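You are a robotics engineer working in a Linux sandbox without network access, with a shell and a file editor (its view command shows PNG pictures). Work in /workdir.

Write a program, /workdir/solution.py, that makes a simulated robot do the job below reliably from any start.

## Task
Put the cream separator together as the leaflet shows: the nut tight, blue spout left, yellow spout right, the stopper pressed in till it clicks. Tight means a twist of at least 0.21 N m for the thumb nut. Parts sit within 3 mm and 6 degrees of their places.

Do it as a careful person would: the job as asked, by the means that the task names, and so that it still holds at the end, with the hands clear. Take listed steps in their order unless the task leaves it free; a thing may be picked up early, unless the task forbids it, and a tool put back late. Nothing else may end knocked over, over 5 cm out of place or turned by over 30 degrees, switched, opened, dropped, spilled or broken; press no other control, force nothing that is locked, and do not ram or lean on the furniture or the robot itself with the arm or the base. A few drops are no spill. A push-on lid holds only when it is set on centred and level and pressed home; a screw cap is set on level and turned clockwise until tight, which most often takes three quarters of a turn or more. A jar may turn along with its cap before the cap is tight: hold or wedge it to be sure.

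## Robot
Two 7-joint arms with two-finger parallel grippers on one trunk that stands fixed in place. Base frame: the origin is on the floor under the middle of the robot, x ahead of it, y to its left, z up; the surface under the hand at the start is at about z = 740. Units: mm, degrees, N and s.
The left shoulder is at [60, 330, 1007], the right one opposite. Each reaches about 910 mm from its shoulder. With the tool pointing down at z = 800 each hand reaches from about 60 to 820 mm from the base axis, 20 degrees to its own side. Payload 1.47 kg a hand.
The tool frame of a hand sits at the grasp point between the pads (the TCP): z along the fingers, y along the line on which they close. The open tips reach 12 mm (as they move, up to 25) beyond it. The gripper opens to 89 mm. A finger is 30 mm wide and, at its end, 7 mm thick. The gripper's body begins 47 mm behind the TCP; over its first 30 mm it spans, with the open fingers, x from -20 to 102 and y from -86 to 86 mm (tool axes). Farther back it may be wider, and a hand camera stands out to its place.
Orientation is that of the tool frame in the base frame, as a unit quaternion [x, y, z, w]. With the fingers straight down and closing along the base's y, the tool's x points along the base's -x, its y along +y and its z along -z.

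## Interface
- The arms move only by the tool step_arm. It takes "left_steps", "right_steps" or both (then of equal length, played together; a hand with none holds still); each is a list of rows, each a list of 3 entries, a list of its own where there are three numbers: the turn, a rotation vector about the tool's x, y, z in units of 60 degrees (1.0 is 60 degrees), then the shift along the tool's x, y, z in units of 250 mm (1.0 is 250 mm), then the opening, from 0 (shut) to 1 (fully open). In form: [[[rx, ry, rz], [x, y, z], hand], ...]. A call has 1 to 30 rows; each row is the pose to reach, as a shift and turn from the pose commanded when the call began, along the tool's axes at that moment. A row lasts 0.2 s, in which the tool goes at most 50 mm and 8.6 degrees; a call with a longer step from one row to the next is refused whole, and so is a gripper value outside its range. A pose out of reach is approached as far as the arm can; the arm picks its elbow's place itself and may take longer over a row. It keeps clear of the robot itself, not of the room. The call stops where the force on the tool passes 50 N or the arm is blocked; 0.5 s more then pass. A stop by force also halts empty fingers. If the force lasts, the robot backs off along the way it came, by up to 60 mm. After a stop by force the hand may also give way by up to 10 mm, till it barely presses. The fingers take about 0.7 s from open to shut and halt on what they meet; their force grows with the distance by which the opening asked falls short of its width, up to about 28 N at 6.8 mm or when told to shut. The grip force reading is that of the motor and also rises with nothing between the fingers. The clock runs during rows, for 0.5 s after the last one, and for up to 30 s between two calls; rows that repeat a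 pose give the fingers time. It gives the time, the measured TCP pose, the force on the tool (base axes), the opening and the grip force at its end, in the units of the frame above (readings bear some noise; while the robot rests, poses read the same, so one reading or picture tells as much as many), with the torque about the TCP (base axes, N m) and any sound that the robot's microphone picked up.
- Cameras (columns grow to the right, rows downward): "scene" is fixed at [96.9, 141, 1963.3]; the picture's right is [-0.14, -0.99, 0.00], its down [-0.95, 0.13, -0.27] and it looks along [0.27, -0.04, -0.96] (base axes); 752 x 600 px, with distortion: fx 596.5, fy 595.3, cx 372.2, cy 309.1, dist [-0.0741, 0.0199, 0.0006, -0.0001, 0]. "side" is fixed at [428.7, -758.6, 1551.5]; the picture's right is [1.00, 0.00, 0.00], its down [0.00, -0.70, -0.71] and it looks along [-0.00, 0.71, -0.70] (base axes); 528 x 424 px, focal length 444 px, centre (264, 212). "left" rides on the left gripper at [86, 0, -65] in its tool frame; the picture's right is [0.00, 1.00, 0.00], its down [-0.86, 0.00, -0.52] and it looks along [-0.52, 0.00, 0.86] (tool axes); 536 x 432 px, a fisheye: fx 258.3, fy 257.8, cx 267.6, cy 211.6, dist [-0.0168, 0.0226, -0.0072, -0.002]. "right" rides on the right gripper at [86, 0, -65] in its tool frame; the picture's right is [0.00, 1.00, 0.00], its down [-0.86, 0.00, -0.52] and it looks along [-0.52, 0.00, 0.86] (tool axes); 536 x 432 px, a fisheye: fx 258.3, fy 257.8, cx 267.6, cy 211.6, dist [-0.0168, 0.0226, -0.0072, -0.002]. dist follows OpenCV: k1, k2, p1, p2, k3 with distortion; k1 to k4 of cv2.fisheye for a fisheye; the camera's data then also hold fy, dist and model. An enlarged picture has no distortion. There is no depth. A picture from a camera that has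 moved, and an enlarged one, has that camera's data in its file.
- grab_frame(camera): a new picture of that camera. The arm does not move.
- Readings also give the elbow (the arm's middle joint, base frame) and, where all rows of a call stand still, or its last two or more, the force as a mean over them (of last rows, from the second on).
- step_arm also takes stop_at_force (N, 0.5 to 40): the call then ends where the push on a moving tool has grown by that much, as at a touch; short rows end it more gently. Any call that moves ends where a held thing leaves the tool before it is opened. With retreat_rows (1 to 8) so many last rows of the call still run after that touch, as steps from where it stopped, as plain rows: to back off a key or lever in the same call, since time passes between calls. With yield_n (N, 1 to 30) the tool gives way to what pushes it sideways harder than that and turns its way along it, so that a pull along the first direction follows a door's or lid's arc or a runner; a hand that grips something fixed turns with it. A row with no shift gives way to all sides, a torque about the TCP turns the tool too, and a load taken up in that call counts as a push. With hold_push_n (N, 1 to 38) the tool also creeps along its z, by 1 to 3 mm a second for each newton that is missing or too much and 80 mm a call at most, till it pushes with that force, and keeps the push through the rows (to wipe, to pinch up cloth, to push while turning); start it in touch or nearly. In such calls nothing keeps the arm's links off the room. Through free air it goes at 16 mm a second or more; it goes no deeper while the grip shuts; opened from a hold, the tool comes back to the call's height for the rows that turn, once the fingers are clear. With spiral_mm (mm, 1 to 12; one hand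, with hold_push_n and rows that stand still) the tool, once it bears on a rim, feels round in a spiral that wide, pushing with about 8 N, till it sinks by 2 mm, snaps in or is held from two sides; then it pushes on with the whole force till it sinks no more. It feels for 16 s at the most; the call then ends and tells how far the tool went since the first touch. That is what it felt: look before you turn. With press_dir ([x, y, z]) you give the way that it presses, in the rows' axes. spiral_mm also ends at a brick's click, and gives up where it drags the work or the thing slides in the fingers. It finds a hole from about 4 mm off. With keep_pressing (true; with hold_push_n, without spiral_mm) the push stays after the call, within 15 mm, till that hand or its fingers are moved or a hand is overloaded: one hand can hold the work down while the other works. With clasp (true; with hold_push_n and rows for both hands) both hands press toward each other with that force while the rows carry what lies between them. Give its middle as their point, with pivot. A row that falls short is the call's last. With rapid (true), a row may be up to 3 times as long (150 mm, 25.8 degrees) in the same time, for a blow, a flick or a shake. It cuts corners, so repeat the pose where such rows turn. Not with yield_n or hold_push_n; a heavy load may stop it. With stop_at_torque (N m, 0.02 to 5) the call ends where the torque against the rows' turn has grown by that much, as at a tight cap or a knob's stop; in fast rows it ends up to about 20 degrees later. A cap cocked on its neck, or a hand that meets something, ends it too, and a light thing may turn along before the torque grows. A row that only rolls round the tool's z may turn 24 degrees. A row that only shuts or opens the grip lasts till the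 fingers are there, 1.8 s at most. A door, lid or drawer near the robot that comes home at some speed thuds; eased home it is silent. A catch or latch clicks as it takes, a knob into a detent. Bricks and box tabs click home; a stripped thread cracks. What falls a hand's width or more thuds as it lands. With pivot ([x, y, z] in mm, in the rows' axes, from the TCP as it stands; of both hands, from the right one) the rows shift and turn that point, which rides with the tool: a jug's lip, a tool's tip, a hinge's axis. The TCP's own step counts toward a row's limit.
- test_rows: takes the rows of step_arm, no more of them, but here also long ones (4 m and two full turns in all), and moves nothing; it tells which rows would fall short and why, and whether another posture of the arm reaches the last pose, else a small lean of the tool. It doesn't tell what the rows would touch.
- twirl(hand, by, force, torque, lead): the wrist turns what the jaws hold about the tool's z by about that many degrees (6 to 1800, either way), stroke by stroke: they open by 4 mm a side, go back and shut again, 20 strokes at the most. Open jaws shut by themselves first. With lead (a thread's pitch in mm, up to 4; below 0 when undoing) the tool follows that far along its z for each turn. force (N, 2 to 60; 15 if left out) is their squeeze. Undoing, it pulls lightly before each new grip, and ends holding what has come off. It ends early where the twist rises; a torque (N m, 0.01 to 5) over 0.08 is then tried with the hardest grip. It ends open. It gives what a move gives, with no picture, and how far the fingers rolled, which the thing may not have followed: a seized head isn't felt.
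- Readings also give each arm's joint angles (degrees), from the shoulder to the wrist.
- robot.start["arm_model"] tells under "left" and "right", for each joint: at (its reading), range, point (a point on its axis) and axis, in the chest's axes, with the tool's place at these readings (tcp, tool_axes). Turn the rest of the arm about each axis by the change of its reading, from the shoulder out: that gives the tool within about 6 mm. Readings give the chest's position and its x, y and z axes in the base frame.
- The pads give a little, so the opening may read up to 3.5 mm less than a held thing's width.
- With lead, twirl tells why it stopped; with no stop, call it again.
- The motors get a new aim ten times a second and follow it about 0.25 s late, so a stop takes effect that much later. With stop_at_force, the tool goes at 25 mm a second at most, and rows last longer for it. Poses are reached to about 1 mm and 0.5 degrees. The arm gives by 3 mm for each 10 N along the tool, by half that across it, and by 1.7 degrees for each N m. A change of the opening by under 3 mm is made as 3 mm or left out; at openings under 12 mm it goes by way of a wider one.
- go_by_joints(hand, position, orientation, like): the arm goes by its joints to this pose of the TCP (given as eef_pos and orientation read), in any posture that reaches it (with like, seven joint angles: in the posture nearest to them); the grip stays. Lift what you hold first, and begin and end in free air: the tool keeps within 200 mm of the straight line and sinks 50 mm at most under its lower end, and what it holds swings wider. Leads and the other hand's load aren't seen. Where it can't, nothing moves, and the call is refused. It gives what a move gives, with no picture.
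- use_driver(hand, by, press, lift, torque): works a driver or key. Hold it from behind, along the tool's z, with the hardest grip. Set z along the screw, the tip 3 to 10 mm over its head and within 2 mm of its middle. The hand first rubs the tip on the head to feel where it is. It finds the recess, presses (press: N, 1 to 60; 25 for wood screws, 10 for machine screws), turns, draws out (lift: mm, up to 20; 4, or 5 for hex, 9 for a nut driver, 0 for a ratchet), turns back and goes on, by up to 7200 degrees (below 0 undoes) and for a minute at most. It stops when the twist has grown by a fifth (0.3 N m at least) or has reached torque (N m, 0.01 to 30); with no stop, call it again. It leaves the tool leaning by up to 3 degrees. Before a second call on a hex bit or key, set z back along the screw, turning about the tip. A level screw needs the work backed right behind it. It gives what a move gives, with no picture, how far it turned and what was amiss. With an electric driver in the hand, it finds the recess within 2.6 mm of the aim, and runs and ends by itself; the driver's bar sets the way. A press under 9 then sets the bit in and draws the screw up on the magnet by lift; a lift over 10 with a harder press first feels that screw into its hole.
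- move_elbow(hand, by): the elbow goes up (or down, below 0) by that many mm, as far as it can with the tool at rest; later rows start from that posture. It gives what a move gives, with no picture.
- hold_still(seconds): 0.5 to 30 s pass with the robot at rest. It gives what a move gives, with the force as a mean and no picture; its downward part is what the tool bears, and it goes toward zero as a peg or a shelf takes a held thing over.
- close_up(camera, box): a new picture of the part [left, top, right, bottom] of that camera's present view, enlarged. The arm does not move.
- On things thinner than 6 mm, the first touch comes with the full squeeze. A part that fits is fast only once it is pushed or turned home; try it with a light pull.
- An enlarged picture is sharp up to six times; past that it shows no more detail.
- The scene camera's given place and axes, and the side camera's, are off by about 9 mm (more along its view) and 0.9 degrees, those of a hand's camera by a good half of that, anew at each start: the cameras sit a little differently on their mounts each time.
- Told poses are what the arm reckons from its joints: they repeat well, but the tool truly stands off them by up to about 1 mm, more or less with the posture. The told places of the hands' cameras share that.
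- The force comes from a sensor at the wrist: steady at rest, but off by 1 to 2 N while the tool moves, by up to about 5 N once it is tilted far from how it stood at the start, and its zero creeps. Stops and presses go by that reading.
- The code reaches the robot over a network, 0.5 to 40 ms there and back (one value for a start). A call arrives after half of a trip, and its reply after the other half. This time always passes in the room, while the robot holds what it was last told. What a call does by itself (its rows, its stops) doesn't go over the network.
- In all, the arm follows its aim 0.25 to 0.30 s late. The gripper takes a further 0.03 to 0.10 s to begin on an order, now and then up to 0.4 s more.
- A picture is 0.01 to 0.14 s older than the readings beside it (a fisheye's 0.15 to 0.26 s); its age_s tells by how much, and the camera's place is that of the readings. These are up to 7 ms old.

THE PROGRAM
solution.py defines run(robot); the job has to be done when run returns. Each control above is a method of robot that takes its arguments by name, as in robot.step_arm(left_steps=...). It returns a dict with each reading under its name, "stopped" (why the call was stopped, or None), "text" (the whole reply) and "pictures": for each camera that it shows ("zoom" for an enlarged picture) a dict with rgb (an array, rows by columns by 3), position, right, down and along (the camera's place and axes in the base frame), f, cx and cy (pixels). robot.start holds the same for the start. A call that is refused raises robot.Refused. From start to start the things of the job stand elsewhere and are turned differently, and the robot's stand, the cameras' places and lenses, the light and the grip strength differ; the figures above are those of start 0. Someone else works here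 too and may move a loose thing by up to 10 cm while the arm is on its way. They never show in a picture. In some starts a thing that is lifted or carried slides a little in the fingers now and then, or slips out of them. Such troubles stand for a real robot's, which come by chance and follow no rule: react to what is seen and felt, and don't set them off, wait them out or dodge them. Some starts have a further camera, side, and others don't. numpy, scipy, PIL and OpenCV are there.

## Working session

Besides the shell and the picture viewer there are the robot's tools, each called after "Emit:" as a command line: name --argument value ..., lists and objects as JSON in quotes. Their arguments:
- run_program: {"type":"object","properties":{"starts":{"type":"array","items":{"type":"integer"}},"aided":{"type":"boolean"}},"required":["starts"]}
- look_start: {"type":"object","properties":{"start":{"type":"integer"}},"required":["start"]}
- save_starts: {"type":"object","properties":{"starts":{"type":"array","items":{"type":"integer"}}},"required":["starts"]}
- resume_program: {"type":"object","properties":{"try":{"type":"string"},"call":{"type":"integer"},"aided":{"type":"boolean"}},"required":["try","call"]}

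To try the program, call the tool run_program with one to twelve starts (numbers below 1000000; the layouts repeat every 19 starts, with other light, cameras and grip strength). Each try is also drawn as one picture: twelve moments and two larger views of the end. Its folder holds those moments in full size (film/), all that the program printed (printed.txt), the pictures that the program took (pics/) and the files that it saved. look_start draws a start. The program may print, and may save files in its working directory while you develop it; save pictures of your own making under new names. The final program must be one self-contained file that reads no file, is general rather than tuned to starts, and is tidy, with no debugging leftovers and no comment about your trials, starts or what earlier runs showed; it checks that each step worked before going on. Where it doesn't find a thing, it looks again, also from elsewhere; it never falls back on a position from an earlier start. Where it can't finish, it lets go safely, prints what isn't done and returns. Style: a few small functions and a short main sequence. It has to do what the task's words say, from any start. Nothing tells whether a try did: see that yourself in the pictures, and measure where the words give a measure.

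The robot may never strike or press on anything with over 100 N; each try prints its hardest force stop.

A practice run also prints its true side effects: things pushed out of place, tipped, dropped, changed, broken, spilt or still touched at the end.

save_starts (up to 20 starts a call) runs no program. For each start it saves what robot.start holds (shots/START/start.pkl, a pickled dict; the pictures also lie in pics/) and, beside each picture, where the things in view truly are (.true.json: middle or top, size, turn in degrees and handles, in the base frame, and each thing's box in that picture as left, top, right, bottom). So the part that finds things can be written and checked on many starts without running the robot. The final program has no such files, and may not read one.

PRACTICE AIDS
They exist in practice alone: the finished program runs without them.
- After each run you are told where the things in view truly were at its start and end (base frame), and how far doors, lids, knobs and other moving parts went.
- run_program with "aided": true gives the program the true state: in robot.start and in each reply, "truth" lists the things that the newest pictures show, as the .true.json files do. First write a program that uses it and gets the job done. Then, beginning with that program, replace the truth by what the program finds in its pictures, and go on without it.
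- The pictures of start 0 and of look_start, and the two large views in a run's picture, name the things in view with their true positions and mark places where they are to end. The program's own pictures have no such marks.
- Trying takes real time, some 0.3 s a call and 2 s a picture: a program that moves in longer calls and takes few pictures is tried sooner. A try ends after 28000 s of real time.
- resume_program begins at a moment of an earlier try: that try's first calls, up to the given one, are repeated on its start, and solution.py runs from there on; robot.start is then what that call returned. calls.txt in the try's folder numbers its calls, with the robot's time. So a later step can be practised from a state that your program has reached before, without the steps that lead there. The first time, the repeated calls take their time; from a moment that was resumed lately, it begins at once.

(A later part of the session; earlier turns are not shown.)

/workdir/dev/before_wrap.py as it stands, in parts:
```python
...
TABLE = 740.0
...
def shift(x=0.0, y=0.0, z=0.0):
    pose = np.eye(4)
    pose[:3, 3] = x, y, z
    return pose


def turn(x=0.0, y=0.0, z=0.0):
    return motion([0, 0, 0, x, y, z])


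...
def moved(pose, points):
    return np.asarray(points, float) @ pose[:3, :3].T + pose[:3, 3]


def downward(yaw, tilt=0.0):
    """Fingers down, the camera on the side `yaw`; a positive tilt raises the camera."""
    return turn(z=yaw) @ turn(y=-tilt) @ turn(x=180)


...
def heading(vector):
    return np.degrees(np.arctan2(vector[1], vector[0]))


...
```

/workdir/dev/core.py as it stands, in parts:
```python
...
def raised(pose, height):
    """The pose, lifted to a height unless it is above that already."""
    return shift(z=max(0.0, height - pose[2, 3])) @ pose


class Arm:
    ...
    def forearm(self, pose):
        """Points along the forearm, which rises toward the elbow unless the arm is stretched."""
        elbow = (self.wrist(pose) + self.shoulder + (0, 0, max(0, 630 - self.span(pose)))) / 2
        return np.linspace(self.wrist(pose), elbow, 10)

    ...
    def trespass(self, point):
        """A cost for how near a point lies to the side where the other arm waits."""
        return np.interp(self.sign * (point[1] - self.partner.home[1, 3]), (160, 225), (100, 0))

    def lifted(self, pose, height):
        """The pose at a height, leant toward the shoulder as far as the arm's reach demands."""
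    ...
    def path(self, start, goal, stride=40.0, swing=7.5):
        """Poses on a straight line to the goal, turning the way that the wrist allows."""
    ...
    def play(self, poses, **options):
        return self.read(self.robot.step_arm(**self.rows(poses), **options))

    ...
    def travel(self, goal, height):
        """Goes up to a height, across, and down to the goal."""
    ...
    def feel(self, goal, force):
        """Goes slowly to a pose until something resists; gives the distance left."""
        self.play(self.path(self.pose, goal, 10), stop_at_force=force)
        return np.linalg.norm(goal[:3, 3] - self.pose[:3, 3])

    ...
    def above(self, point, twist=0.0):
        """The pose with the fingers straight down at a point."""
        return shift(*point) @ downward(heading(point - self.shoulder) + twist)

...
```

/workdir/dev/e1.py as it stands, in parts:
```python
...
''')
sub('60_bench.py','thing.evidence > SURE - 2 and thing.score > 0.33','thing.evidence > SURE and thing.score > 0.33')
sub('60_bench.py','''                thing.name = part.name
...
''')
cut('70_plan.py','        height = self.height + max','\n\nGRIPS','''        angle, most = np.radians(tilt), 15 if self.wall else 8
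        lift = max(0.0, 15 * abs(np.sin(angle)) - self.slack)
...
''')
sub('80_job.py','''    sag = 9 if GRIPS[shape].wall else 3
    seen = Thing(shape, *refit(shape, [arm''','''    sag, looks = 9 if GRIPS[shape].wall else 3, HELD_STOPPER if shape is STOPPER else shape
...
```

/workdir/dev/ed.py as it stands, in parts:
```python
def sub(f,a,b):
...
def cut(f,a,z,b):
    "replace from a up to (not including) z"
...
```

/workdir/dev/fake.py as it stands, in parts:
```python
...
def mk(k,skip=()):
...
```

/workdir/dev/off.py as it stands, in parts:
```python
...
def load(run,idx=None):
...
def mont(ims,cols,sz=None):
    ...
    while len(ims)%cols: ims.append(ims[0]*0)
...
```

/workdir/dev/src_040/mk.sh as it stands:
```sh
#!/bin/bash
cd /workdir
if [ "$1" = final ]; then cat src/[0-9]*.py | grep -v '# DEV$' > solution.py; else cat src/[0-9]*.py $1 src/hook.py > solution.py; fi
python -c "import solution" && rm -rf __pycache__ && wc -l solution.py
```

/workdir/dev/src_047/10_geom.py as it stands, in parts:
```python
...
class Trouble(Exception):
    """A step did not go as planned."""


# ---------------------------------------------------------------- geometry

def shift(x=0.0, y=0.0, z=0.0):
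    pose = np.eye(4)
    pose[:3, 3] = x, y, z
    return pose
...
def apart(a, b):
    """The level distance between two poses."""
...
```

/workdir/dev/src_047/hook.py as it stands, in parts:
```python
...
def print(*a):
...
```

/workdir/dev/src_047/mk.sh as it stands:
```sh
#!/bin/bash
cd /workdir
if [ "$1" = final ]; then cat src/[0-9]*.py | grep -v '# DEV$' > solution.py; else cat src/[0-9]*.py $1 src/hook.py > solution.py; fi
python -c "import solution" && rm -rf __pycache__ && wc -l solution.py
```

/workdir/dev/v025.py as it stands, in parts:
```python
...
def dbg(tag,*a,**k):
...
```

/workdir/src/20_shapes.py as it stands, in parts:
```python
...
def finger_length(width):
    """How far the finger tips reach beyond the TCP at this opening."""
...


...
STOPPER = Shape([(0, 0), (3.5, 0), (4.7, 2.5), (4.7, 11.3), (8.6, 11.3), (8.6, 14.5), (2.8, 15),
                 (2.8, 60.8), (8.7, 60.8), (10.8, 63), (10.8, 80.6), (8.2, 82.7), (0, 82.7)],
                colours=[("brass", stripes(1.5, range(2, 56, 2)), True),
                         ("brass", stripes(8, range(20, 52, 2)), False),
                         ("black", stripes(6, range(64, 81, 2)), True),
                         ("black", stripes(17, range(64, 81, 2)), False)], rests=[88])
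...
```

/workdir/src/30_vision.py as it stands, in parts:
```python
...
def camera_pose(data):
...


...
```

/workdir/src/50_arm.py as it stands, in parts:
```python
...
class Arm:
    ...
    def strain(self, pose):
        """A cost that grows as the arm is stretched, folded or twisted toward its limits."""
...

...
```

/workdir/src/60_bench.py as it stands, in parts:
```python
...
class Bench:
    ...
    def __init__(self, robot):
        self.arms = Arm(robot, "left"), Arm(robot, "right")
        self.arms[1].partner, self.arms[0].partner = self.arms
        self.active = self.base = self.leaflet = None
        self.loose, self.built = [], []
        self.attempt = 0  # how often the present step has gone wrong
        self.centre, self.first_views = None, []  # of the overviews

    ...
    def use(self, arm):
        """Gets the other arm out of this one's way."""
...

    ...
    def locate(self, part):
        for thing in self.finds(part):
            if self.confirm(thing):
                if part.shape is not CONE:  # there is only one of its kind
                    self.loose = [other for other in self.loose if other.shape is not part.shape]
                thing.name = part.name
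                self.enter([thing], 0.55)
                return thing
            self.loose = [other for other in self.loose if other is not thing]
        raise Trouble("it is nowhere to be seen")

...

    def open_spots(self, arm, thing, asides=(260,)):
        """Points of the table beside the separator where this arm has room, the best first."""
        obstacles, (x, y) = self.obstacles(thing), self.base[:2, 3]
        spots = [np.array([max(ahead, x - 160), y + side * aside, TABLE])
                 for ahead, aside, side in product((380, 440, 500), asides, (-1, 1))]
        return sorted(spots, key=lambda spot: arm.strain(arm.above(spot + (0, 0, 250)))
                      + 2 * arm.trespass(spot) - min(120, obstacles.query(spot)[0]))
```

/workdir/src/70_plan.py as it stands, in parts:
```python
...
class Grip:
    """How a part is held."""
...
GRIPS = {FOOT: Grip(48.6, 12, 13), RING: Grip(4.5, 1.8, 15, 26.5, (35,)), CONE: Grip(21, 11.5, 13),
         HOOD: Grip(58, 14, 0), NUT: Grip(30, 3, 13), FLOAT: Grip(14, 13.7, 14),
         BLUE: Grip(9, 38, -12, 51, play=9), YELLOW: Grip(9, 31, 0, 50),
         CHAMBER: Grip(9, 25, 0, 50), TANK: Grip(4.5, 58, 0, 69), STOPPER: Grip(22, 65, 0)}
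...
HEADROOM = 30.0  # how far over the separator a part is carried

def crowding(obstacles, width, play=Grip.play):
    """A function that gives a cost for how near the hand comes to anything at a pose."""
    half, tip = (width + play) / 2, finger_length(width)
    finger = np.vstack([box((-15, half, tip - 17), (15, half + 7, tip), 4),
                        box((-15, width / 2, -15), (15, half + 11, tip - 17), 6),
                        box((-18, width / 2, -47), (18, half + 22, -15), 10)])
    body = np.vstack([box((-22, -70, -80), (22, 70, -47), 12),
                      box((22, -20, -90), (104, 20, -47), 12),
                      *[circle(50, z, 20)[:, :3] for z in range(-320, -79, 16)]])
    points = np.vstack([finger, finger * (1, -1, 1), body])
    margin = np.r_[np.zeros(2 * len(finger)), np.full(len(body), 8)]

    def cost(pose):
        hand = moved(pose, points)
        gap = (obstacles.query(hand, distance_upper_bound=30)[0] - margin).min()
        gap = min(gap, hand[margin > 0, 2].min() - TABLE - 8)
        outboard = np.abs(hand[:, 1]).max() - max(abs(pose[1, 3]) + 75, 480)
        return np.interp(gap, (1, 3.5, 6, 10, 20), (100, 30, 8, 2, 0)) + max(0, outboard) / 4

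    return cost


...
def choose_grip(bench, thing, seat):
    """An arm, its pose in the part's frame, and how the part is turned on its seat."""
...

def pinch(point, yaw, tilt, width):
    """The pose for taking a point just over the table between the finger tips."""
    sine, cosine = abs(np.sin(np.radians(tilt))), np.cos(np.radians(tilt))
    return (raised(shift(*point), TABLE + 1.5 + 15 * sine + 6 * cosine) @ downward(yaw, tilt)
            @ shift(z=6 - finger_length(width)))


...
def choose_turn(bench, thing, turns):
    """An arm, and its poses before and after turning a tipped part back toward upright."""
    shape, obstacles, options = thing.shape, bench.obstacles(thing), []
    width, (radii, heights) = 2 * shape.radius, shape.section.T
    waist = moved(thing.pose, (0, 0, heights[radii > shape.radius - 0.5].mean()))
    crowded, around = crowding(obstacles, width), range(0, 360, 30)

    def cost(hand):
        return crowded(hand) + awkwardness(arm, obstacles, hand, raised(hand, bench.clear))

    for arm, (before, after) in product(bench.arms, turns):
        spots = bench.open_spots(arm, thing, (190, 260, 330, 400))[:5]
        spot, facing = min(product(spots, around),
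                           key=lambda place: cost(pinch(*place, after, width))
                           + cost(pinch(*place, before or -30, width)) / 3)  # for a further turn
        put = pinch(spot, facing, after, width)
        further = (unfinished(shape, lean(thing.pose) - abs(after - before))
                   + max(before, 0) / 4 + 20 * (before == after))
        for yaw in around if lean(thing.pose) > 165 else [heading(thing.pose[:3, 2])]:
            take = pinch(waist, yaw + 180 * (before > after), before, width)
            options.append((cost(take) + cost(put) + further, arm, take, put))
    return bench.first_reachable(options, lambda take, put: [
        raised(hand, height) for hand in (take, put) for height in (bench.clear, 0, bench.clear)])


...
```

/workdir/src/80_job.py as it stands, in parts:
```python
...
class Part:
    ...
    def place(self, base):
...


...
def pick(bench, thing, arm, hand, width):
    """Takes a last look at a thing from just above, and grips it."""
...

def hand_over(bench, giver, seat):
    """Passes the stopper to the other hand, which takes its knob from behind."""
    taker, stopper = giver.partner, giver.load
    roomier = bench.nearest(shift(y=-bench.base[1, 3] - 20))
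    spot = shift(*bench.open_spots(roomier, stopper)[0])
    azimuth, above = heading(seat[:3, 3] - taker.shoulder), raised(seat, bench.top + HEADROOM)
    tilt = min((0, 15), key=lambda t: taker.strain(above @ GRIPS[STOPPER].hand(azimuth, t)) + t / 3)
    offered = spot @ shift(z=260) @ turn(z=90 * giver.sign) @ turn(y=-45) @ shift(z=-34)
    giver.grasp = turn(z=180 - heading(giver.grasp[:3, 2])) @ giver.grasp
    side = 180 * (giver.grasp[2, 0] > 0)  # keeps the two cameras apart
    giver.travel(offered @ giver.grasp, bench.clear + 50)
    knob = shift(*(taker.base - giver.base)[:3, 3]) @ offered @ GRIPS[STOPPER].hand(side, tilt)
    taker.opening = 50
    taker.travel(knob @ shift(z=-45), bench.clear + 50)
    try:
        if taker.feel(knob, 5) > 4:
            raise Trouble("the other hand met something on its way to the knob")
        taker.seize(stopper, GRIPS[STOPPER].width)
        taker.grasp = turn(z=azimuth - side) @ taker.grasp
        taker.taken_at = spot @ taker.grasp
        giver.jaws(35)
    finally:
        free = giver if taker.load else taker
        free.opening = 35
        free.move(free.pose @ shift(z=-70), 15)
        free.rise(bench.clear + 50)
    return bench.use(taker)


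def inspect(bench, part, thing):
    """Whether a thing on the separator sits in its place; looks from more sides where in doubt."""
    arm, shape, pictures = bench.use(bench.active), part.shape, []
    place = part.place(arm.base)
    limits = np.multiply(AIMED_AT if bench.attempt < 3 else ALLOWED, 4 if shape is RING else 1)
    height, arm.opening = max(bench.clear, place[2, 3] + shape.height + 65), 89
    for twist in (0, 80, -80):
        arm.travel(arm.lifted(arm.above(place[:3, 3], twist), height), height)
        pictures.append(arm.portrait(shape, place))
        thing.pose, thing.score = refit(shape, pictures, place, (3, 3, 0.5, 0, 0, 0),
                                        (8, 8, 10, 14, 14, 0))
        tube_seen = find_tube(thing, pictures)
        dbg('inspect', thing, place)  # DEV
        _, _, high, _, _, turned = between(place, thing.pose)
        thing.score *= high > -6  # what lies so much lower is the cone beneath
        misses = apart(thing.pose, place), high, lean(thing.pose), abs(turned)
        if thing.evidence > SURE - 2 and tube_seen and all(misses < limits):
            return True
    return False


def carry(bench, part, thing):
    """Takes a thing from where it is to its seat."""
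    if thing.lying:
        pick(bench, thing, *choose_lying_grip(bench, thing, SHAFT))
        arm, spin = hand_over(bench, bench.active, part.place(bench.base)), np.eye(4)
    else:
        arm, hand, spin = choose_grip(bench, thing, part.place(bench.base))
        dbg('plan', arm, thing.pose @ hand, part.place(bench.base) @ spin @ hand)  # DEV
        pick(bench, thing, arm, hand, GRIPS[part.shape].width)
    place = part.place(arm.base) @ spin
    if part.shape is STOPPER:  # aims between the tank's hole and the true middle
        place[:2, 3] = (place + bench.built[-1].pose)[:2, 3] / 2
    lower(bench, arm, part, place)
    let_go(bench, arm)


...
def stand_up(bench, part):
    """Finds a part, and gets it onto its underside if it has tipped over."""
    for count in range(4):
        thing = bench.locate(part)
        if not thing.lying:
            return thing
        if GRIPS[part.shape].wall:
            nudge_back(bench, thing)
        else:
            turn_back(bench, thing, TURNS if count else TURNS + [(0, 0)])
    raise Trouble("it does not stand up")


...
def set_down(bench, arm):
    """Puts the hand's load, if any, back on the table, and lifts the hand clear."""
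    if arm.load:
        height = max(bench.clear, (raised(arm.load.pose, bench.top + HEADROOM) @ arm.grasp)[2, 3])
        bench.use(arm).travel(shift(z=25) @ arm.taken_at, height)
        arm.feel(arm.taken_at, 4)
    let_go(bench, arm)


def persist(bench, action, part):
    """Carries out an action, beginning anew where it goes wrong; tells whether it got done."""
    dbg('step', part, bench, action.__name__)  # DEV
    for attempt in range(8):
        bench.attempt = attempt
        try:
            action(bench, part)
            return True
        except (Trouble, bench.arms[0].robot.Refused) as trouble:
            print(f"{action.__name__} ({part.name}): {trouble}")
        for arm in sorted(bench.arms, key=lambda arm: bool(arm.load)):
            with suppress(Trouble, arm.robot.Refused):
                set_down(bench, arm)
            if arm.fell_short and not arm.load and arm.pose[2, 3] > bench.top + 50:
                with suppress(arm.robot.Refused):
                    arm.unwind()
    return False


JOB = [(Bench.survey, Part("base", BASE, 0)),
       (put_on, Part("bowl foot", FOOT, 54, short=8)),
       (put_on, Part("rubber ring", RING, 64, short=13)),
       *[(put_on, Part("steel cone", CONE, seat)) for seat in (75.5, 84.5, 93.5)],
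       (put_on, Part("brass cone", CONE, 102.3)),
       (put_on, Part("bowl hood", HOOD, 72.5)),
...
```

```bash
cd /workdir && cat dev/fake.py dev/turns.py; sed -n 1,60p dev/off.py | cut -c1-220; cat dev/x.py; df -h /workdir | tail -1
```

```text
"a synthetic bench from a saved start"
from off import *
import json
def mk(k,skip=()):
    T=json.load(open(f'/workdir/shots/{k}/pics/000_scene.true.json'))['things']
    bl=[t for t in T if t['name']=='tap block']; xy=np.array(bl[0]['centre'][:2])-(140,260) if bl else np.array([480,0.])
    b=object.__new__(Bench); b.base=shift(np.round((xy[0]-30)/50)*50+30,np.round(xy[1]/50)*50,TABLE); b.built=[]; b.arms=[]
    for s in('left','right'):
        a=object.__new__(Arm); a.side=s; a.sign=1 if s=='left' else -1; a.shoulder=np.array([60,330.*a.sign,1007]); a.load=None; a.home=shift(300,a.sign*max(330,a.sign*b.base[1,3]+370),HIGH); b.arms.append(a)
    b.arms[1].partner,b.arms[0].partner=b.arms; b.leaflet=b.base@shift(300,300)
    b.loose=[Thing(SH[t['name']],tpose(t),1,t['name']) for t in T if t['name'] in SH and 'stopper' not in t['name'] and t['name'] not in skip]
    b.first_reachable=lambda o,s:min(o,key=lambda x:x[0]); return b
"which turn is chosen for tipped parts at random places"
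from fake import *
from multiprocessing import Pool
def one(k):
    b=mk(k,('bowl foot','rubber ring','steel cone','brass cone','bowl hood')); rnd=np.random.default_rng(k); out=[]
    for sh,tilt in ((HOOD,125),(CONE,180),(CONE,129),(FOOT,180),(NUT,180),(FLOAT,143)):
        while True:
            xy=b.base[:2,3]+(rnd.uniform(-150,200),rnd.uniform(-420,420)); t=Thing(sh,sh.resting(shift(*xy,760)@turn(z=rnd.uniform(0,360))@turn(y=tilt)),1)
            if b.obstacles(t).query(t.skin)[0].min()>2 and apart(t.pose,b.base)>120: break
        s=f'{NAMES[sh][-4:]}{tilt}:'
        for n in range(3):
            c,arm,take,put=choose_turn(b,t,TURNS if n else TURNS+[(0,0)]); s+=f' {c:.0f}{arm.side[0]}({180-lean(take):.0f},{180-lean(put):.0f})'
            t.pose=sh.resting(put@np.linalg.inv(take)@t.pose); s+=f'>{lean(t.pose):.0f}'
            if lean(t.pose)<75 or c>=100: break
        out.append(s)
    return ' | '.join(out)
print('\n'.join(Pool(2).map(one,[0,1,3,9,10,14])))
import sys,glob,pickle,time,types
src=''.join(open(f).read() for f in sorted(glob.glob('/workdir/src/[0-9]*.py')))
open('/workdir/dev/core.py','w').write(src)
from core import *
np.set_printoptions(precision=2,suppress=True,linewidth=190)
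class FArm:
    def __init__(s,side):
        s.side=side; s.mount=shift(86,0,-65); s.mount[:3,:3]=np.array([[0,1,0],[-.8554,0,-.518],[-.518,0,.8554]]).T; s.mount_error=np.eye(4)
def load(run,idx=None):
    L=pickle.load(open(glob.glob(f'/workdir/runs/{run}/log.pkl')[0],'rb')); A={s:FArm(s) for s in('left','right')}; P=[]
    for i,l in enumerate(L):
        if l['side'] not in A or (idx is not None and i not in idx): P.append(None); continue
        a=A[l['side']]; d=dict(l['pic']); a.mount=l.get('mount',a.mount); a.heard_snap=False; a.load=None; l.get('rd',{}).update(stopped=None)
        if 'rd' in l:
            d['rgb']=np.ascontiguousarray(cv2.imdecode(d['rgb'],1)[...,::-1]); Arm.read(a,l['rd'])
        else: a.pose=shift(*l['p']); a.pose[:3,:3]=l['R']; a.width=l['w']
        p=Picture(d,a); p.truth=l['truth']; p.tag=l['tag']; p.hand=a.pose; p.w=a.width; p.fits=l.get('fits',[]); P.append(p)
    for l in L:
        for k,v in l.get('cal',{}).items(): setattr(A[l['side']],k,v)
    return A,P
def draw(p,items,k=1):
    im=cv2.resize(p.rgb,None,fx=k,fy=k,interpolation=cv2.INTER_CUBIC)
    for sh,T in items:
        e=sh.edges(moved(np.linalg.inv(T),p.pose[:3,3])) if isinstance(sh,Shape) else sh
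        for u,v in (p.pixels(e[:,:3],T)[0]+.5)*k:
            if 0<=u<im.shape[1]-1 and 0<=v<im.shape[0]-1: im[int(v-.5):int(v+1.5),int(u-.5):int(u+1.5)]=(0,255,0)
    return im
def mont(ims,cols,sz=None):
    ims=[cv2.resize(i,(sz,sz),interpolation=cv2.INTER_AREA) if sz else i for i in ims]
    while len(ims)%cols: ims.append(ims[0]*0)
    cv2.imwrite('/workdir/dev/a.png',np.vstack([np.hstack(ims[k:k+cols]) for k in range(0,len(ims),cols)])[...,::-1])
SH={'bowl foot':FOOT,'rubber ring':RING,'steel cone':CONE,'brass cone':CONE,'bowl hood':HOOD,'thumb nut':NUT,'blue spout':BLUE,'yellow spout':YELLOW,'float chamber':CHAMBER,'milk float':FLOAT,'milk tank':TANK,'tank stopp
def tpose(t):
    return shift(*t['centre'][:2],t['foot_top_z'][0])@turn(z=t['yaw'])@shift(-32.2 if 'spout' in t['name'] else 0)
def refine(sh,obs,w=1.5):
    "per corner: best (r,h) and strength"
    out=[]
    for r,h in sh.section:
        if r==0: continue
        D=np.array(list(product(np.arange(-w,w+.01,.1),repeat=2))); S=np.zeros(len(D)); n=0
        for p,T in obs:
            e=sh.edges(moved(np.linalg.inv(T),p.pose[:3,3])); e=e[(abs(np.hypot(e[:,0],e[:,1])-r)<1e-3)&(abs(e[:,2]-h)<1e-3)]
            if len(e)<4: continue
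            M=np.tile(np.eye(4),(len(D),1,1)); M[:,0,0]=M[:,1,1]=1+D[:,0]/r; M[:,2,3]=D[:,1]
            S+=p.agreement(e,T@M,2).sum(1); n+=len(e)
        if n: k=S.argmax(); out.append(f'({r:g},{h:g}){S[len(D)//2]/n:.1f}>({r+D[k,0]:.1f},{h+D[k,1]:.1f}){S[k]/n:.1f}')
    return ' '.join(out)
def peaks(sh,obs,R,H,n=14):
    from scipy.ndimage import maximum_filter
    Rg,Hg=np.meshgrid(np.arange(*R,.2),np.arange(*H,.2)); M=np.tile(np.eye(4),(Rg.size,1,1)); M[:,0,0]=M[:,1,1]=Rg.ravel()/30; M[:,2,3]=Hg.ravel()
    e=circle(30,0,90); S=0
    for p,T in obs: S=S+np.concatenate([np.maximum(p.agreement(e,T@M[k:k+20000],2)-.6,0).mean(1) for k in range(0,len(M),20000)])/len(obs)
    S=S.reshape(Rg.shape); pk=sorted(map(tuple,np.argwhere(S==maximum_filter(S,9))),key=lambda k:-S[k])[:n]
    return ' '.join(f'({Rg[k]:.1f},{Hg[k]:.1f}):{S[k]:.2f}' for k in pk)

# ---- dev harness: rights the cone that lies upside down
def run(robot):
    bench = Bench(robot); bench.survey(0)
    part=next(p for a,p in JOB if p.name=='steel cone'); dbg('step', part, bench, 'right')
    t=Thing(CONE,CONE.resting(shift(553,172,760)@turn(y=180)),1,'steel cone'); bench.confirm(t); bench.enter([t])
    try: turn_back(bench,t,TURNS)
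    except Trouble as e: print('       '+str(e)); set_down(bench,bench.active)
    for _ in range(2):
        try: stand_up(bench,part); break
        except Trouble as e: print('       '+str(e)); set_down(bench,bench.active)
/dev/vda        252G  5.3G   76G   7% /
```

```bash
cd /workdir && ls -ld --time-style=+%H:%M runs/047* runs/046* runs/040_start12[27] | awk '{print $6,$7}' | tr '\n' ' '; ls -l --time-style=+%H:%M runs/047_start132/pics | awk 'NR%100==2{print $6,$7}' | tr '\n' ' '; tail -qn1 runs/040*/printed.txt | grep -o 'real.*' | tr '\n' ' '; ls runs/047_start132/pics | sed -n 1,6p; cat shots/0/pics/000_scene.true.json | python -c "
import json,sys
d=json.load(sys.stdin); print(d.keys()); print([t['name'] for t in d['things']])"
```

```text
21:14 runs/040_start122 21:44 runs/040_start127 00:38 runs/046_start128 04:22 runs/047_start132 01:25 runs/047_start133 01:23 runs/047_start134 01:25 runs/047_start135 01:23 runs/047_start136 01:38 runs/047_start137 02:20 runs/047_start138 01:24 runs/047_start139 01:23 runs/047_start140 02:00 runs/047_start141 00:00 000_left.json 00:00 1129_zoom.json 00:00 1342_zoom.json 00:00 1566_zoom.json 00:00 1777_zoom.json 00:00 1993_zoom.json 00:00 2208_zoom.json 00:00 359_zoom.json 00:00 633_zoom.json 00:00 871_zoom.json real 2330 real 2355 real 2432 real 2273 real 2292 real 4093 real 2907 real 2458 real 2426 real 2464 000_left.json
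000_left.png
000_right.json
000_right.png
000_scene.json
000_scene.png
dict_keys(['time_s', 'things'])
['bowl foot', 'rubber ring', 'steel cone', 'steel cone', 'steel cone', 'brass cone', 'bowl hood', 'blue spout', 'yellow spout', 'float chamber', 'milk float', 'milk tank', 'thumb nut', 'tank stopper', 'tap block']
```

```bash
cd /workdir/dev && cat > t.py <<'EOF'
from off import *
import json
ims=[]
for k in (0,2,8,18):
    S=pickle.load(open(f'/workdir/shots/{k}/start.pkl','rb')); d=S['pictures']['scene']
    T=json.load(open(f'/workdir/shots/{k}/pics/000_scene.true.json'))['things']
    X,Y=np.meshgrid(np.arange(1100,100,-3.),np.arange(950,-950,-3.),indexing='ij')
    P=moved(np.linalg.inv(camera_pose(d)),np.c_[X.ravel(),Y.ravel(),np.full(X.size,740)])
    K=np.array([[d['f'],0,d['cx']],[0,d.get('fy',d['f']),d['cy']],[0,0,1]])
    uv=cv2.projectPoints(P,np.zeros(3),np.zeros(3),K,np.array(d.get('dist',[0]*5),float))[0].reshape(*X.shape,2).astype(np.float32)
    im=cv2.remap(d['rgb'],uv,None,cv2.INTER_LINEAR)
    for x in range(200,1100,200): im[int((1100-x)/3),::4]=(0,255,0)
    for y in range(-800,900,200): im[::4,int((950-y)/3)]=(0,255,0)
    ims.append(im)
mont(ims,2)
EOF
python t.py
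```

```text
(no output)
```

View /workdir/dev/a.png

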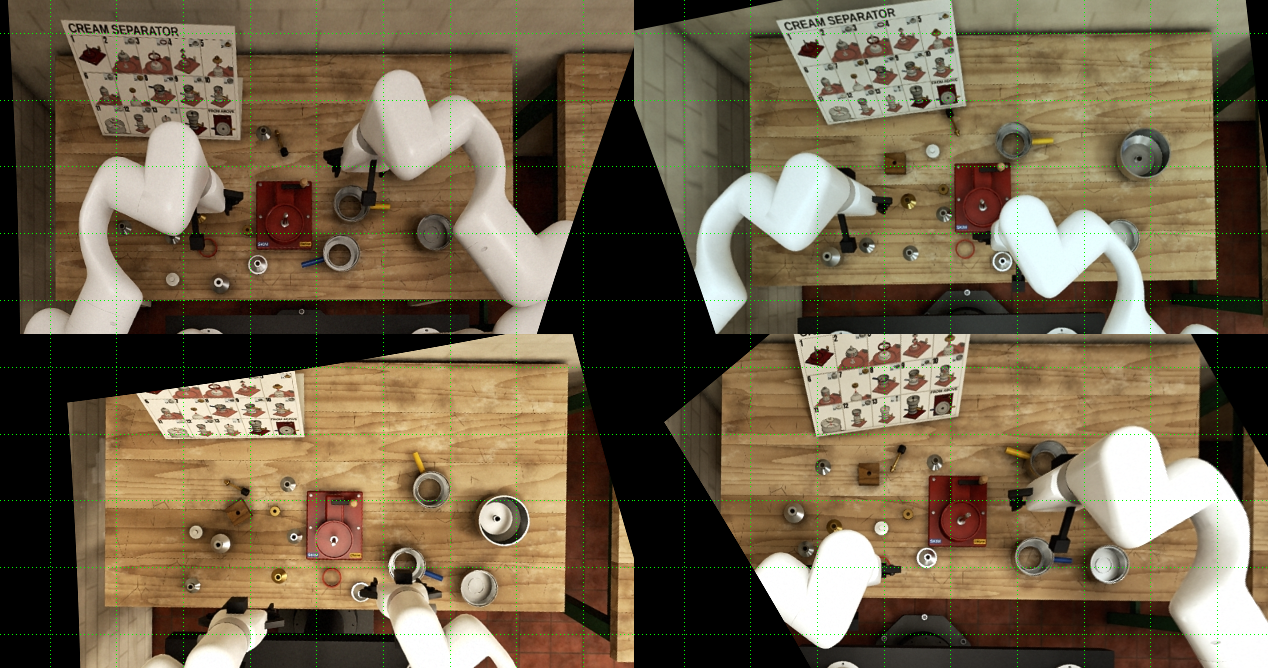

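```bash
cd /workdir/dev
cat > t.py <<'EOF'
from fake import *
b=mk(0)
for bx,by in ((430,100),(480,-100),(530,0),(580,50),(580,-50)):
  for s in (1,-1):
    out=[]
    for x in (380,440,500,560):
        giver,taker=b.arms
        offered=shift(x,by+s*260,TABLE+260)@turn(z=90*giver.sign)@turn(y=-45)@shift(z=-34)
        row=[]
        for about in (0,180):
            lying=shift(600,200,TABLE+9)@turn(y=88); p=moved(lying,(0,0,33))
            hand=shift(p[0],p[1],p[2]-6)@downward(180+about)@shift(z=-finger_length(7))
            g=np.linalg.inv(lying)@hand; g=turn(z=180-heading(g[:3,2]))@g; side=180*(g[2,0]>0)
            k=offered@GRIPS[STOPPER].hand(side,0)
            row.append(f'{giver.strain(offered@g):.0f}/{taker.strain(k):.0f},{taker.strain(k@shift(z=-70)):.0f}')
        out.append(f'{x}: '+' '.join(row))
    print(by,s,' | '.join(out))
EOF
python t.py; grep -a -A12 '== put_on tank stopper' ../runs/040*/dbg.txt | grep -a 'plan\|!!\|short\|elbow' | cut -c12-130 | head -40
```

```text
100 1 380: 1/0,0 3/6,5 | 440: 1/0,0 2/5,5 | 500: 1/1,0 2/5,4 | 560: 1/85,4 1/89,7
100 -1 380: 4/1,1 0/1,1 | 440: 3/1,1 0/1,1 | 500: 3/1,1 1/1,1 | 560: 2/1,1 1/1,1
-100 1 380: 1/0,0 1/4,3 | 440: 1/0,1 1/3,2 | 500: 1/1,1 1/3,2 | 560: 1/1,1 1/2,2
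-100 -1 380: 6/3,4 0/0,0 | 440: 5/3,3 0/1,0 | 500: 8/2,3 3/1,1 | 560: 104/2,2 100/1,1
0 1 380: 1/0,0 1/5,4 | 440: 1/0,0 1/4,4 | 500: 1/0,0 1/4,3 | 560: 1/0,1 1/3,3
0 -1 380: 5/2,2 0/1,1 | 440: 4/1,2 0/1,1 | 500: 4/1,1 0/1,1 | 560: 3/1,1 0/1,1
50 1 380: 1/0,0 2/5,5 | 440: 1/0,0 1/5,4 | 500: 1/0,0 1/4,4 | 560: 1/2,1 1/5,3
50 -1 380: 5/1,2 0/1,1 | 440: 4/1,1 0/1,1 | 500: 3/1,1 0/1,1 | 560: 3/1,1 0/1,1
-50 1 380: 1/0,0 1/4,4 | 440: 1/0,0 1/4,3 | 500: 1/0,1 1/3,3 | 560: 1/1,1 1/3,2
-50 -1 380: 5/2,3 0/1,0 | 440: 5/2,3 0/1,1 | 500: 4/1,2 0/1,1 | 560: 7/1,2 4/1,1
_start122/dbg.txt- plan left tw71 tilt0 [631 255 768]
_start123/dbg.txt- elbow right 91 [-25.0 -50.0 15.0 138.0 11.0 91.0 -15.0] [-15.0 -48.0 9.0 138.0 7.0 90.0 -9.0]
_start123/dbg.txt- plan left tw5 tilt15 [709 233 770]
_start123/dbg.txt- elbow right -91 [17.0 -31.0 -29.0 129.0 30.0 86.0 -102.0] [5.0 -29.0 -21.0 129.0 33.0 89.0 -106.0]
_start123/dbg.txt- elbow left 147 [20.0 -50.0 -25.0 135.0 -20.0 92.0 2.0] [-12.0 -44.0 -6.0 136.0 -5.0 88.0 -16.0]
_start124/dbg.txt- elbow left 107 [40.0 -39.0 -26.0 134.0 -2.0 73.0 -54.0] [9.0 -34.0 -3.0 134.0 14.0 75.0 -70.0]
_start124/dbg.txt- elbow left -133 [1.0 -72.0 12.0 151.0 17.0 86.0 -21.0] [7.0 -71.0 9.0 151.0 13.0 84.0 -16.0]
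_start124/dbg.txt- plan left tw12 tilt-15 [338 259 770]
_start125/dbg.txt- plan left tw4 tilt15 [624 111 840] tw7 tilt15 [577 -48 1016]
_start126/dbg.txt- elbow right -114 [10.0 -48.0 -20.0 136.0 -15.0 90.0 -4.0] [3.0 -46.0 -16.0 136.0 -11.0 89.0 -8.0]
_start126/dbg.txt- plan left tw70 tilt0 [649 198 768]
_start128/dbg.txt- plan left tw74 tilt-22 [625 303 771]
_start128/dbg.txt-!! put_on (tank stopper): the other hand met something on its way to the knob (call 867, pic 154)
_start128/dbg.txt- plan left tw78 tilt-15 [625 306 770]
_start129/dbg.txt- plan left tw-3 tilt0 [593 26 768]
_start129/dbg.txt- elbow left 113 [30.0 -51.0 -18.0 138.0 -14.0 92.0 18.0] [25.0 -50.0 -15.0 138.0 -11.0 91.0 15.0]
_start130/dbg.txt- plan left tw65 tilt0 [638 289 768]
_start130/dbg.txt-!! put_on (tank stopper): it slipped out of the fingers (call 582, pic 112)
_start130/dbg.txt- plan left tw-84 tilt0 [618 203 768]
_start131/dbg.txt- plan left tw11 tilt-15 [341 260 770]
```

```bash
cd /workdir/dev && cat > e.py <<'EOF'
from ed import *
sub('10_geom.py','''    """A step did not go as planned."""
''','''    """A step did not go as planned."""
    weight = 1


class Impasse(Trouble):
    """A trouble that trying again will seldom mend."""
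    weight = 3
''')
sub('60_bench.py','raise Trouble("it is nowhere to be seen")','raise Impasse("it is nowhere to be seen")')
sub('80_job.py','raise Trouble("it does not stand up")','raise Impasse("it does not stand up")')
sub('80_job.py','''    for attempt in range(8):
        bench.attempt = attempt
        try:''','''    bench.setbacks = 0
    while bench.setbacks < 9:
        try:''')
sub('80_job.py','''            print(f"{action.__name__} ({part.name}): {trouble}")
''','''            print(f"{action.__name__} ({part.name}): {trouble}")
            bench.setbacks += getattr(trouble, "weight", 1)
''')
sub('80_job.py','bench.attempt < 3','bench.setbacks < 3')
sub('60_bench.py','self.attempt = 0  # how often the present step has gone wrong','self.setbacks = 0  # of the present step')
cut('60_bench.py','    def open_spots(',None,'''    def brink(self, point):
        """A cost for holding a thing near the table's front edge, over which it could fall."""
        return np.interp(point[0] - self.base[0, 3], (-200, -40), (40, 0))

    def open_spots(self, arm, thing, asides=(260,)):
        """Points of the table beside the separator where this arm has room, the best first."""
        obstacles, (x, y) = self.obstacles(thing), self.base[:2, 3]
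        spots = [np.array([ahead, y + side * aside, TABLE]) for ahead in (380, 440, 500, 560)
                 for aside, side in product(asides, (-1, 1)) if ahead > x - 170]
        return sorted(spots, key=lambda spot: arm.strain(arm.above(spot + (0, 0, 250)))
                      + 2 * arm.trespass(spot) + self.brink(spot)
                      - min(120, obstacles.query(spot)[0]))


''')
sub('70_plan.py','''def crowding(obstacles, width, play=Grip.play):
    """A function that gives a cost for how near the hand comes to anything at a pose."""
''','''def crowding(obstacles, width, play=Grip.play, load=np.empty((0, 3))):
    """A function that gives a cost for how near hand and load come to anything at a pose."""
''')
sub('70_plan.py','''    points = np.vstack([finger, finger * (1, -1, 1), body])
    margin = np.r_[np.zeros(2 * len(finger)), np.full(len(body), 8)]
''','''    points = np.vstack([load, finger, finger * (1, -1, 1), body])
    margin = np.r_[np.zeros(len(points) - len(body)), np.full(len(body), 8)]
''')
sub('70_plan.py','''def pinch(point''','''def laden_crowding(obstacles, arm):
    return crowding(obstacles, arm.width, 0, moved(np.linalg.inv(arm.grasp), arm.load.shape.skin))


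def choose_lift(bench, arm):
    """Poses that lift the load and, where there is room, take it in from the table's edge."""
    thing, obstacles = arm.load, bench.obstacles(arm.load)
    crowded, rise = laden_crowding(obstacles, arm), bench.top + HEADROOM - thing.pose[2, 3]

    def way(inward, straight):
        return [shift(np.interp(z, (straight, rise), (0, inward)), 0, z) @ arm.pose
                for z in np.linspace(0, rise, 2 + int(rise / 20))[1:]]

    def cost(poses):
        below = thing.middle + (apart(poses[-1], arm.pose), 0, 0)
        return (10 * sum(map(crowded, poses)) + arm.strain(poses[-1]) + bench.brink(below)
                + 20 * (obstacles.query(below)[0] < thing.shape.radius + 5) + below[0] / 50)

    return min((way(*choice) for choice in product(range(0, 161, 20), (30, 70))), key=cost)


def choose_height(bench, arm, goal):
    """The least height at which the hand has room to take its load across to a goal."""
    obstacles = bench.obstacles(arm.load)
    crowded = laden_crowding(obstacles, arm)
    for height in np.arange(TABLE + 100, bench.clear, 35):
        if all(crowded(pose) < 1 and obstacles.query(arm.forearm(pose))[0].min() > 90
               for pose in arm.path(arm.lifted(arm.pose, height), arm.lifted(goal, height), 20)):
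            return height
    return bench.clear + 50


def choose_meeting(bench, giver, offer, hand):
    """An open spot over which both arms can hold the stopper, the other one with this pose."""
    crowded = crowding(bench.obstacles(giver.load), 36)
    holds = [(giver, offer @ giver.grasp), (giver.partner, offer @ hand)]
    spots = [shift(*spot) for spot in bench.open_spots(giver, giver.load)]
    return min(spots, key=lambda spot: max(8, *[
        cost(spot @ hold @ shift(z=-back))
        for arm, hold in holds for cost in (arm.strain, crowded) for back in (0, 70)]))


def pinch(point''')
cut('80_job.py','    roomier = ','    taker.opening = 50','''    azimuth, above = heading(seat[:3, 3] - taker.shoulder), raised(seat, bench.top + HEADROOM)
    tilt = min((0, 15), key=lambda t: taker.strain(above @ GRIPS[STOPPER].hand(azimuth, t)) + t / 3)
    giver.grasp = turn(z=180 - heading(giver.grasp[:3, 2])) @ giver.grasp
    side = 180 * (giver.grasp[2, 0] > 0)  # keeps the two cameras apart
    offer = shift(z=260) @ turn(z=90 * giver.sign) @ turn(y=-45) @ shift(z=-34)
    hand = GRIPS[STOPPER].hand(side, tilt)
    spot = choose_meeting(bench, giver, offer, hand)
    bring(bench, giver, spot @ offer @ giver.grasp)
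    knob = shift(*(taker.base - giver.base)[:3, 3]) @ spot @ offer @ hand
''')
sub('80_job.py','''def hand_over(''','''def bring(bench, arm, goal):
    dbg('bring', arm.side, goal[:3, 3], choose_height(bench, arm, goal))  # DEV
    bench.use(arm).travel(goal, choose_height(bench, arm, goal))


def hand_over(''')
cut('80_job.py','        height = max(bench.clear, (raised(arm.load','        arm.feel(arm.taken_at','''        bring(bench, arm, shift(z=25) @ arm.taken_at)
''')
sub('80_job.py','''        pick(bench, thing, arm, hand, GRIPS[part.shape].width)
    place''','''        pick(bench, thing, arm, hand, GRIPS[part.shape].width)
        if bench.brink(thing.middle): dbg('inward', (choose_lift(bench, arm)[-1] - arm.pose)[:3, 3])  # DEV
        if bench.brink(thing.middle) and arm.play(choose_lift(bench, arm)):
            raise Trouble("it met something on its way up")
    place''')
EOF
python e.py && cat > t.py <<'EOF'
from fake import *
import core
core.dbg=lambda *a,**k:None
from multiprocessing import Pool
def one(k):
    b=mk(k); out=[]
    for act,part in JOB:
        if act is not put_on or part.shape is STOPPER: continue
        c=[t for t in b.loose if t.name==part.name]
        if not c: continue
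        t=c[0]
        if b.brink(t.middle):
            cost,arm,hand,spin=choose_grip(b,t,part.place(b.base))
            arm.pose=t.pose@hand; arm.grasp=hand; arm.load=t; arm.width=GRIPS[t.shape].width
            t0=time.time(); w=choose_lift(b,arm); r=(t.middle-b.base[:3,3])
            out.append(f'{part.name[-4:]}({r[0]:.0f},{r[1]:.0f})+{apart(w[-1],arm.pose):.0f}{"L" if apart(w[2],arm.pose)==0 else ""}'); arm.load=None; dt=time.time()-t0
        b.loose.remove(t); t.pose=part.place(b.base); b.built.append(t)
    return f'{k} {dt:.1f}s '+' '.join(out)
print('\n'.join(Pool(2).map(one,[0,2,3,4,7,8,9,10,11,13,14])))
EOF
time python t.py; python turns.py
```

```text
0 0.1s foot(-115,80)+0L ring(-61,233)+20 hood(-174,194)+140 pout(-88,-166)+160 loat(-158,339)+120
2 0.5s foot(-157,-56)+40 ring(-117,56)+0L cone(-127,220)+100 cone(-101,352)+60 hood(-137,450)+100 pout(-146,-190)+140 mber(-95,-402)+60
3 0.2s foot(-150,63)+40 cone(-150,177)+140 cone(-74,282)+40 hood(-67,194)+40 pout(-128,-175)+60 mber(-57,-443)+20 loat(-69,442)+40
4 1.2s foot(-156,267)+120 ring(-71,466)+40 cone(-160,-100)+60 hood(-48,114)+20 pout(-110,-215)+40
7 1.0s ring(-150,-33)+40 cone(-127,170)+100 cone(-132,425)+100 cone(-145,61)+40 hood(-141,321)+100 pout(-128,-181)+100L mber(-71,-478)+40
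8 0.8s foot(-114,-132)+80 ring(-73,-43)+40L cone(-103,381)+80 cone(-70,117)+40 mber(-91,-477)+60
9 1.0s ring(-75,365)+160L cone(-50,534)+20 pout(-52,-81)+0L mber(-68,-458)+40
10 0.5s ring(-112,26)+0L cone(-108,361)+80 cone(-53,138)+20 cone(-51,264)+20 hood(-104,461)+80 pout(-123,-188)+100L mber(-109,-476)+60
11 0.1s cone(-47,488)+20
13 0.3s foot(-65,131)+40 cone(-57,-22)+0L
14 0.1s foot(-180,231)+140 ring(-69,256)+40 cone(-157,116)+120 cone(-83,373)+60 hood(-178,454)+140 pout(-176,-70)+140L mber(-178,-222)+140
hood125: 15l(30,60)>35 | cone180: 32l(0,54)>126 24l(12,60)>54 | cone129: 83l(42,30)>57 | foot180: 54l(30,24)>126 40l(42,30)>54 |  nut180: 28l(30,60)>90 16l(0,54)>36 | loat143: 29l(0,54)>89 16l(0,54)>35
hood125: 36l(30,60)>35 | cone180: 41l(0,54)>126 23l(12,60)>54 | cone129: 23l(12,60)>57 | foot180: 45r(0,54)>126 37r(12,60)>54 |  nut180: 37r(30,60)>90 14r(0,54)>36 | loat143: 124l(0,54)>89
hood125: 63r(30,60)>35 | cone180: 35l(0,54)>126 17l(12,60)>54 | cone129: 22r(12,60)>57 | foot180: 48r(0,0)>180 49r(0,54)>126 31r(12,60)>54 |  nut180: 53l(0,0)>180 27l(30,60)>90 17l(0,54)>36 | loat143: 56r(30,60)>53
hood125: 45r(60,30)>35 | cone180: 33l(0,54)>126 17l(12,60)>54 | cone129: 16l(12,60)>57 | foot180: 46l(0,54)>126 17l(12,60)>54 |  nut180: 32l(30,60)>90 14l(12,60)>18 | loat143: 23l(30,60)>53
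hood125: 43r(0,0)>125 42r(30,60)>35 | cone180: 29l(0,54)>126 26l(12,60)>54 | cone129: 15l(30,60)>39 | foot180: 43l(0,54)>126 26l(12,60)>54 |  nut180: 48r(0,0)>180 50r(30,60)>90 15r(12,60)>18 | loat143: 32l(0,54)>89 17l(0,54)>35
hood125: 48l(0,0)>125 17l(30,60)>35 | cone180: 35l(0,54)>126 16l(12,60)>54 | cone129: 14l(12,60)>57 | foot180: 48l(30,24)>126 40l(42,30)>54 |  nut180: 53r(0,0)>180 67r(42,30)>108 135r(42,30)>36 | loat143: 50r(0,54)>89 99r(0,54)>35
real	0m51.069s
user	1m32.736s
sys	0m0.198s
```

```bash
cd /workdir/dev && sed -i "s#glob.glob('/workdir/src/\[0-9\]\*.py')#glob.glob(__import__('os').environ.get('SRC','/workdir/src')+'/[0-9]*.py')#" off.py && SRC=/workdir/dev/src_047 python turns.py
```

```text
hood125: 15l(30,60)>35 | cone180: 32l(0,54)>126 24l(12,60)>54 | cone129: 83l(42,30)>57 | foot180: 54l(30,24)>126 40l(30,60)>36 |  nut180: 28l(30,60)>90 16l(0,54)>36 | loat143: 29l(0,54)>89 16l(0,54)>35
hood125: 37l(30,60)>35 | cone180: 41l(0,54)>126 27l(12,60)>54 | cone129: 23l(12,60)>57 | foot180: 45r(0,54)>126 30r(12,60)>54 |  nut180: 37r(30,60)>90 14r(0,54)>36 | loat143: 125l(0,54)>89
hood125: 58r(30,60)>35 | cone180: 35l(0,54)>126 17l(12,60)>54 | cone129: 18r(12,60)>57 | foot180: 44r(0,54)>126 57r(12,60)>54 |  nut180: 53l(0,0)>180 27l(30,60)>90 17l(0,54)>36 | loat143: 52r(30,60)>53
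hood125: 45r(60,30)>35 | cone180: 32l(0,54)>126 24l(12,60)>54 | cone129: 17l(12,60)>57 | foot180: 45l(0,54)>126 24l(12,60)>54 |  nut180: 33l(30,60)>90 16l(0,54)>36 | loat143: 24l(30,60)>53
hood125: 22r(30,60)>35 | cone180: 34l(0,54)>126 23l(12,60)>54 | cone129: 17l(30,60)>39 | foot180: 47l(0,54)>126 23l(12,60)>54 |  nut180: 34r(30,60)>90 24r(0,54)>36 | loat143: 37l(0,54)>89 18l(0,54)>35
hood125: 51l(0,0)>125 17l(30,60)>35 | cone180: 35l(0,54)>126 18l(12,60)>54 | cone129: 16l(12,60)>57 | foot180: 48l(0,54)>126 17l(12,60)>54 |  nut180: 51r(0,0)>180 83r(0,54)>126 160r(0,54)>72 | loat143: 50r(0,54)>89 99r(0,54)>35
```

```bash
cd /workdir/dev && cat > e.py <<'EOF'
from ed import *
sub('70_plan.py','(190, 260, 330, 400))[:5]','(190, 260, 330, 400))[:8]')
sub('70_plan.py','key=lambda place: cost(pinch(*place, after, width))\n','key=lambda place: cost(pinch(*place, after, width)) + bench.brink(place[0]) / 3\n')
cut('70_plan.py','    for arm, (before, after) in product(bench.arms, turns):','        further = (unf','''    def spot_cost(place):
        return (cost(pinch(*place, after, width)) + bench.brink(place[0]) / 3
                + cost(pinch(*place, before or -30, width)) / 3)  # for a further turn

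    for arm, (before, after) in product(bench.arms, turns):
        spots = bench.open_spots(arm, thing, (190, 260, 330, 400))[:8]
        put = pinch(*min(product(spots, around), key=spot_cost), after, width)
''')
EOF
python e.py && python turns.py | cut -c1-200 && cd .. && src/mk.sh && cat dev/sm.py
```

```text
hood125: 15l(30,60)>35 | cone180: 32l(0,54)>126 24l(12,60)>54 | cone129: 83l(42,30)>57 | foot180: 54l(30,24)>126 40l(42,30)>54 |  nut180: 28l(30,60)>90 16l(0,54)>36 | loat143: 29l(0,54)>89 16l(0,54)>3
hood125: 33l(30,60)>35 | cone180: 37l(0,54)>126 12l(12,60)>54 | cone129: 20l(12,60)>57 | foot180: 45r(0,54)>126 27r(12,60)>54 |  nut180: 28r(30,60)>90 17r(0,54)>36 | loat143: 120l(0,54)>89
hood125: 63r(30,60)>35 | cone180: 35l(0,54)>126 16l(12,60)>54 | cone129: 22r(12,60)>57 | foot180: 48r(0,54)>126 31r(12,60)>54 |  nut180: 53l(0,0)>180 32l(30,60)>90 12l(12,60)>18 | loat143: 56r(30,60)>
hood125: 45r(60,30)>35 | cone180: 33l(0,54)>126 15l(12,60)>54 | cone129: 15l(12,60)>57 | foot180: 46l(0,54)>126 15l(12,60)>54 |  nut180: 32l(30,60)>90 12l(12,60)>18 | loat143: 23l(30,60)>53
hood125: 43r(0,0)>125 42r(30,60)>35 | cone180: 34l(0,54)>126 26l(12,60)>54 | cone129: 15l(30,60)>39 | foot180: 47l(0,54)>126 25l(12,60)>54 |  nut180: 48r(0,0)>180 50r(30,60)>90 15r(12,60)>18 | loat143
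hood125: 48l(0,0)>125 17l(30,60)>35 | cone180: 35l(0,54)>126 16l(12,60)>54 | cone129: 14l(12,60)>57 | foot180: 48l(0,54)>126 15l(12,60)>54 |  nut180: 53r(0,0)>180 67r(42,30)>108 135r(42,30)>36 | loat1
1593 solution.py
"compact summary of dbg files: only unusual lines"
import sys,glob,re
for f in sorted(glob.glob(f'/workdir/runs/{sys.argv[1]}/dbg.txt')):
    s=int(re.search(r'start(\d+)',f)[1]); print('#',s,'L',s%19); head=None; prev=''
    for l in open(f).read().splitlines():
        if l[:8]==prev[:8]=='  test: ' or ('short:' in l and 'short:' in prev): continue
        if l.startswith('=='): head=re.sub(r' t \d+ cpu.*|put_on ','',l); prev=''; continue
        odd=not re.match(r'.*sank and bears|survey| (fingers|elbow|spiral|plan|confirm|hover|held|lower|inspect|twirl|press \d|cost)|.*snap None|!! The sep',l)
        m=re.search(r'err\[(.*?)\] lean(\d+)/(\d+)',l)
        if m:
            e=list(map(float,m[1].split())); k=2 if 'ring' in head else 1
            odd|=max(abs(e[0]),abs(e[1]))>2*k or abs(e[2])>3*k or abs(int(m[2])-int(m[3]))>5*k
        odd|=l.startswith(' inspect') and prev.startswith(' inspect')
        odd|=l.startswith(' spiral') and 'nut' not in head
        odd|=l.startswith(' cost') and float(l.split()[1])>25
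        if odd:
            if head and head[0]=='=': print(head); head=' '+head
            if l.startswith(' inspect') and prev.startswith(' inspect') and not podd: print(prev)
            print(l.replace('-0.0','0').replace(' 0.0',' 0')[:170])
        prev=l; podd=odd
```

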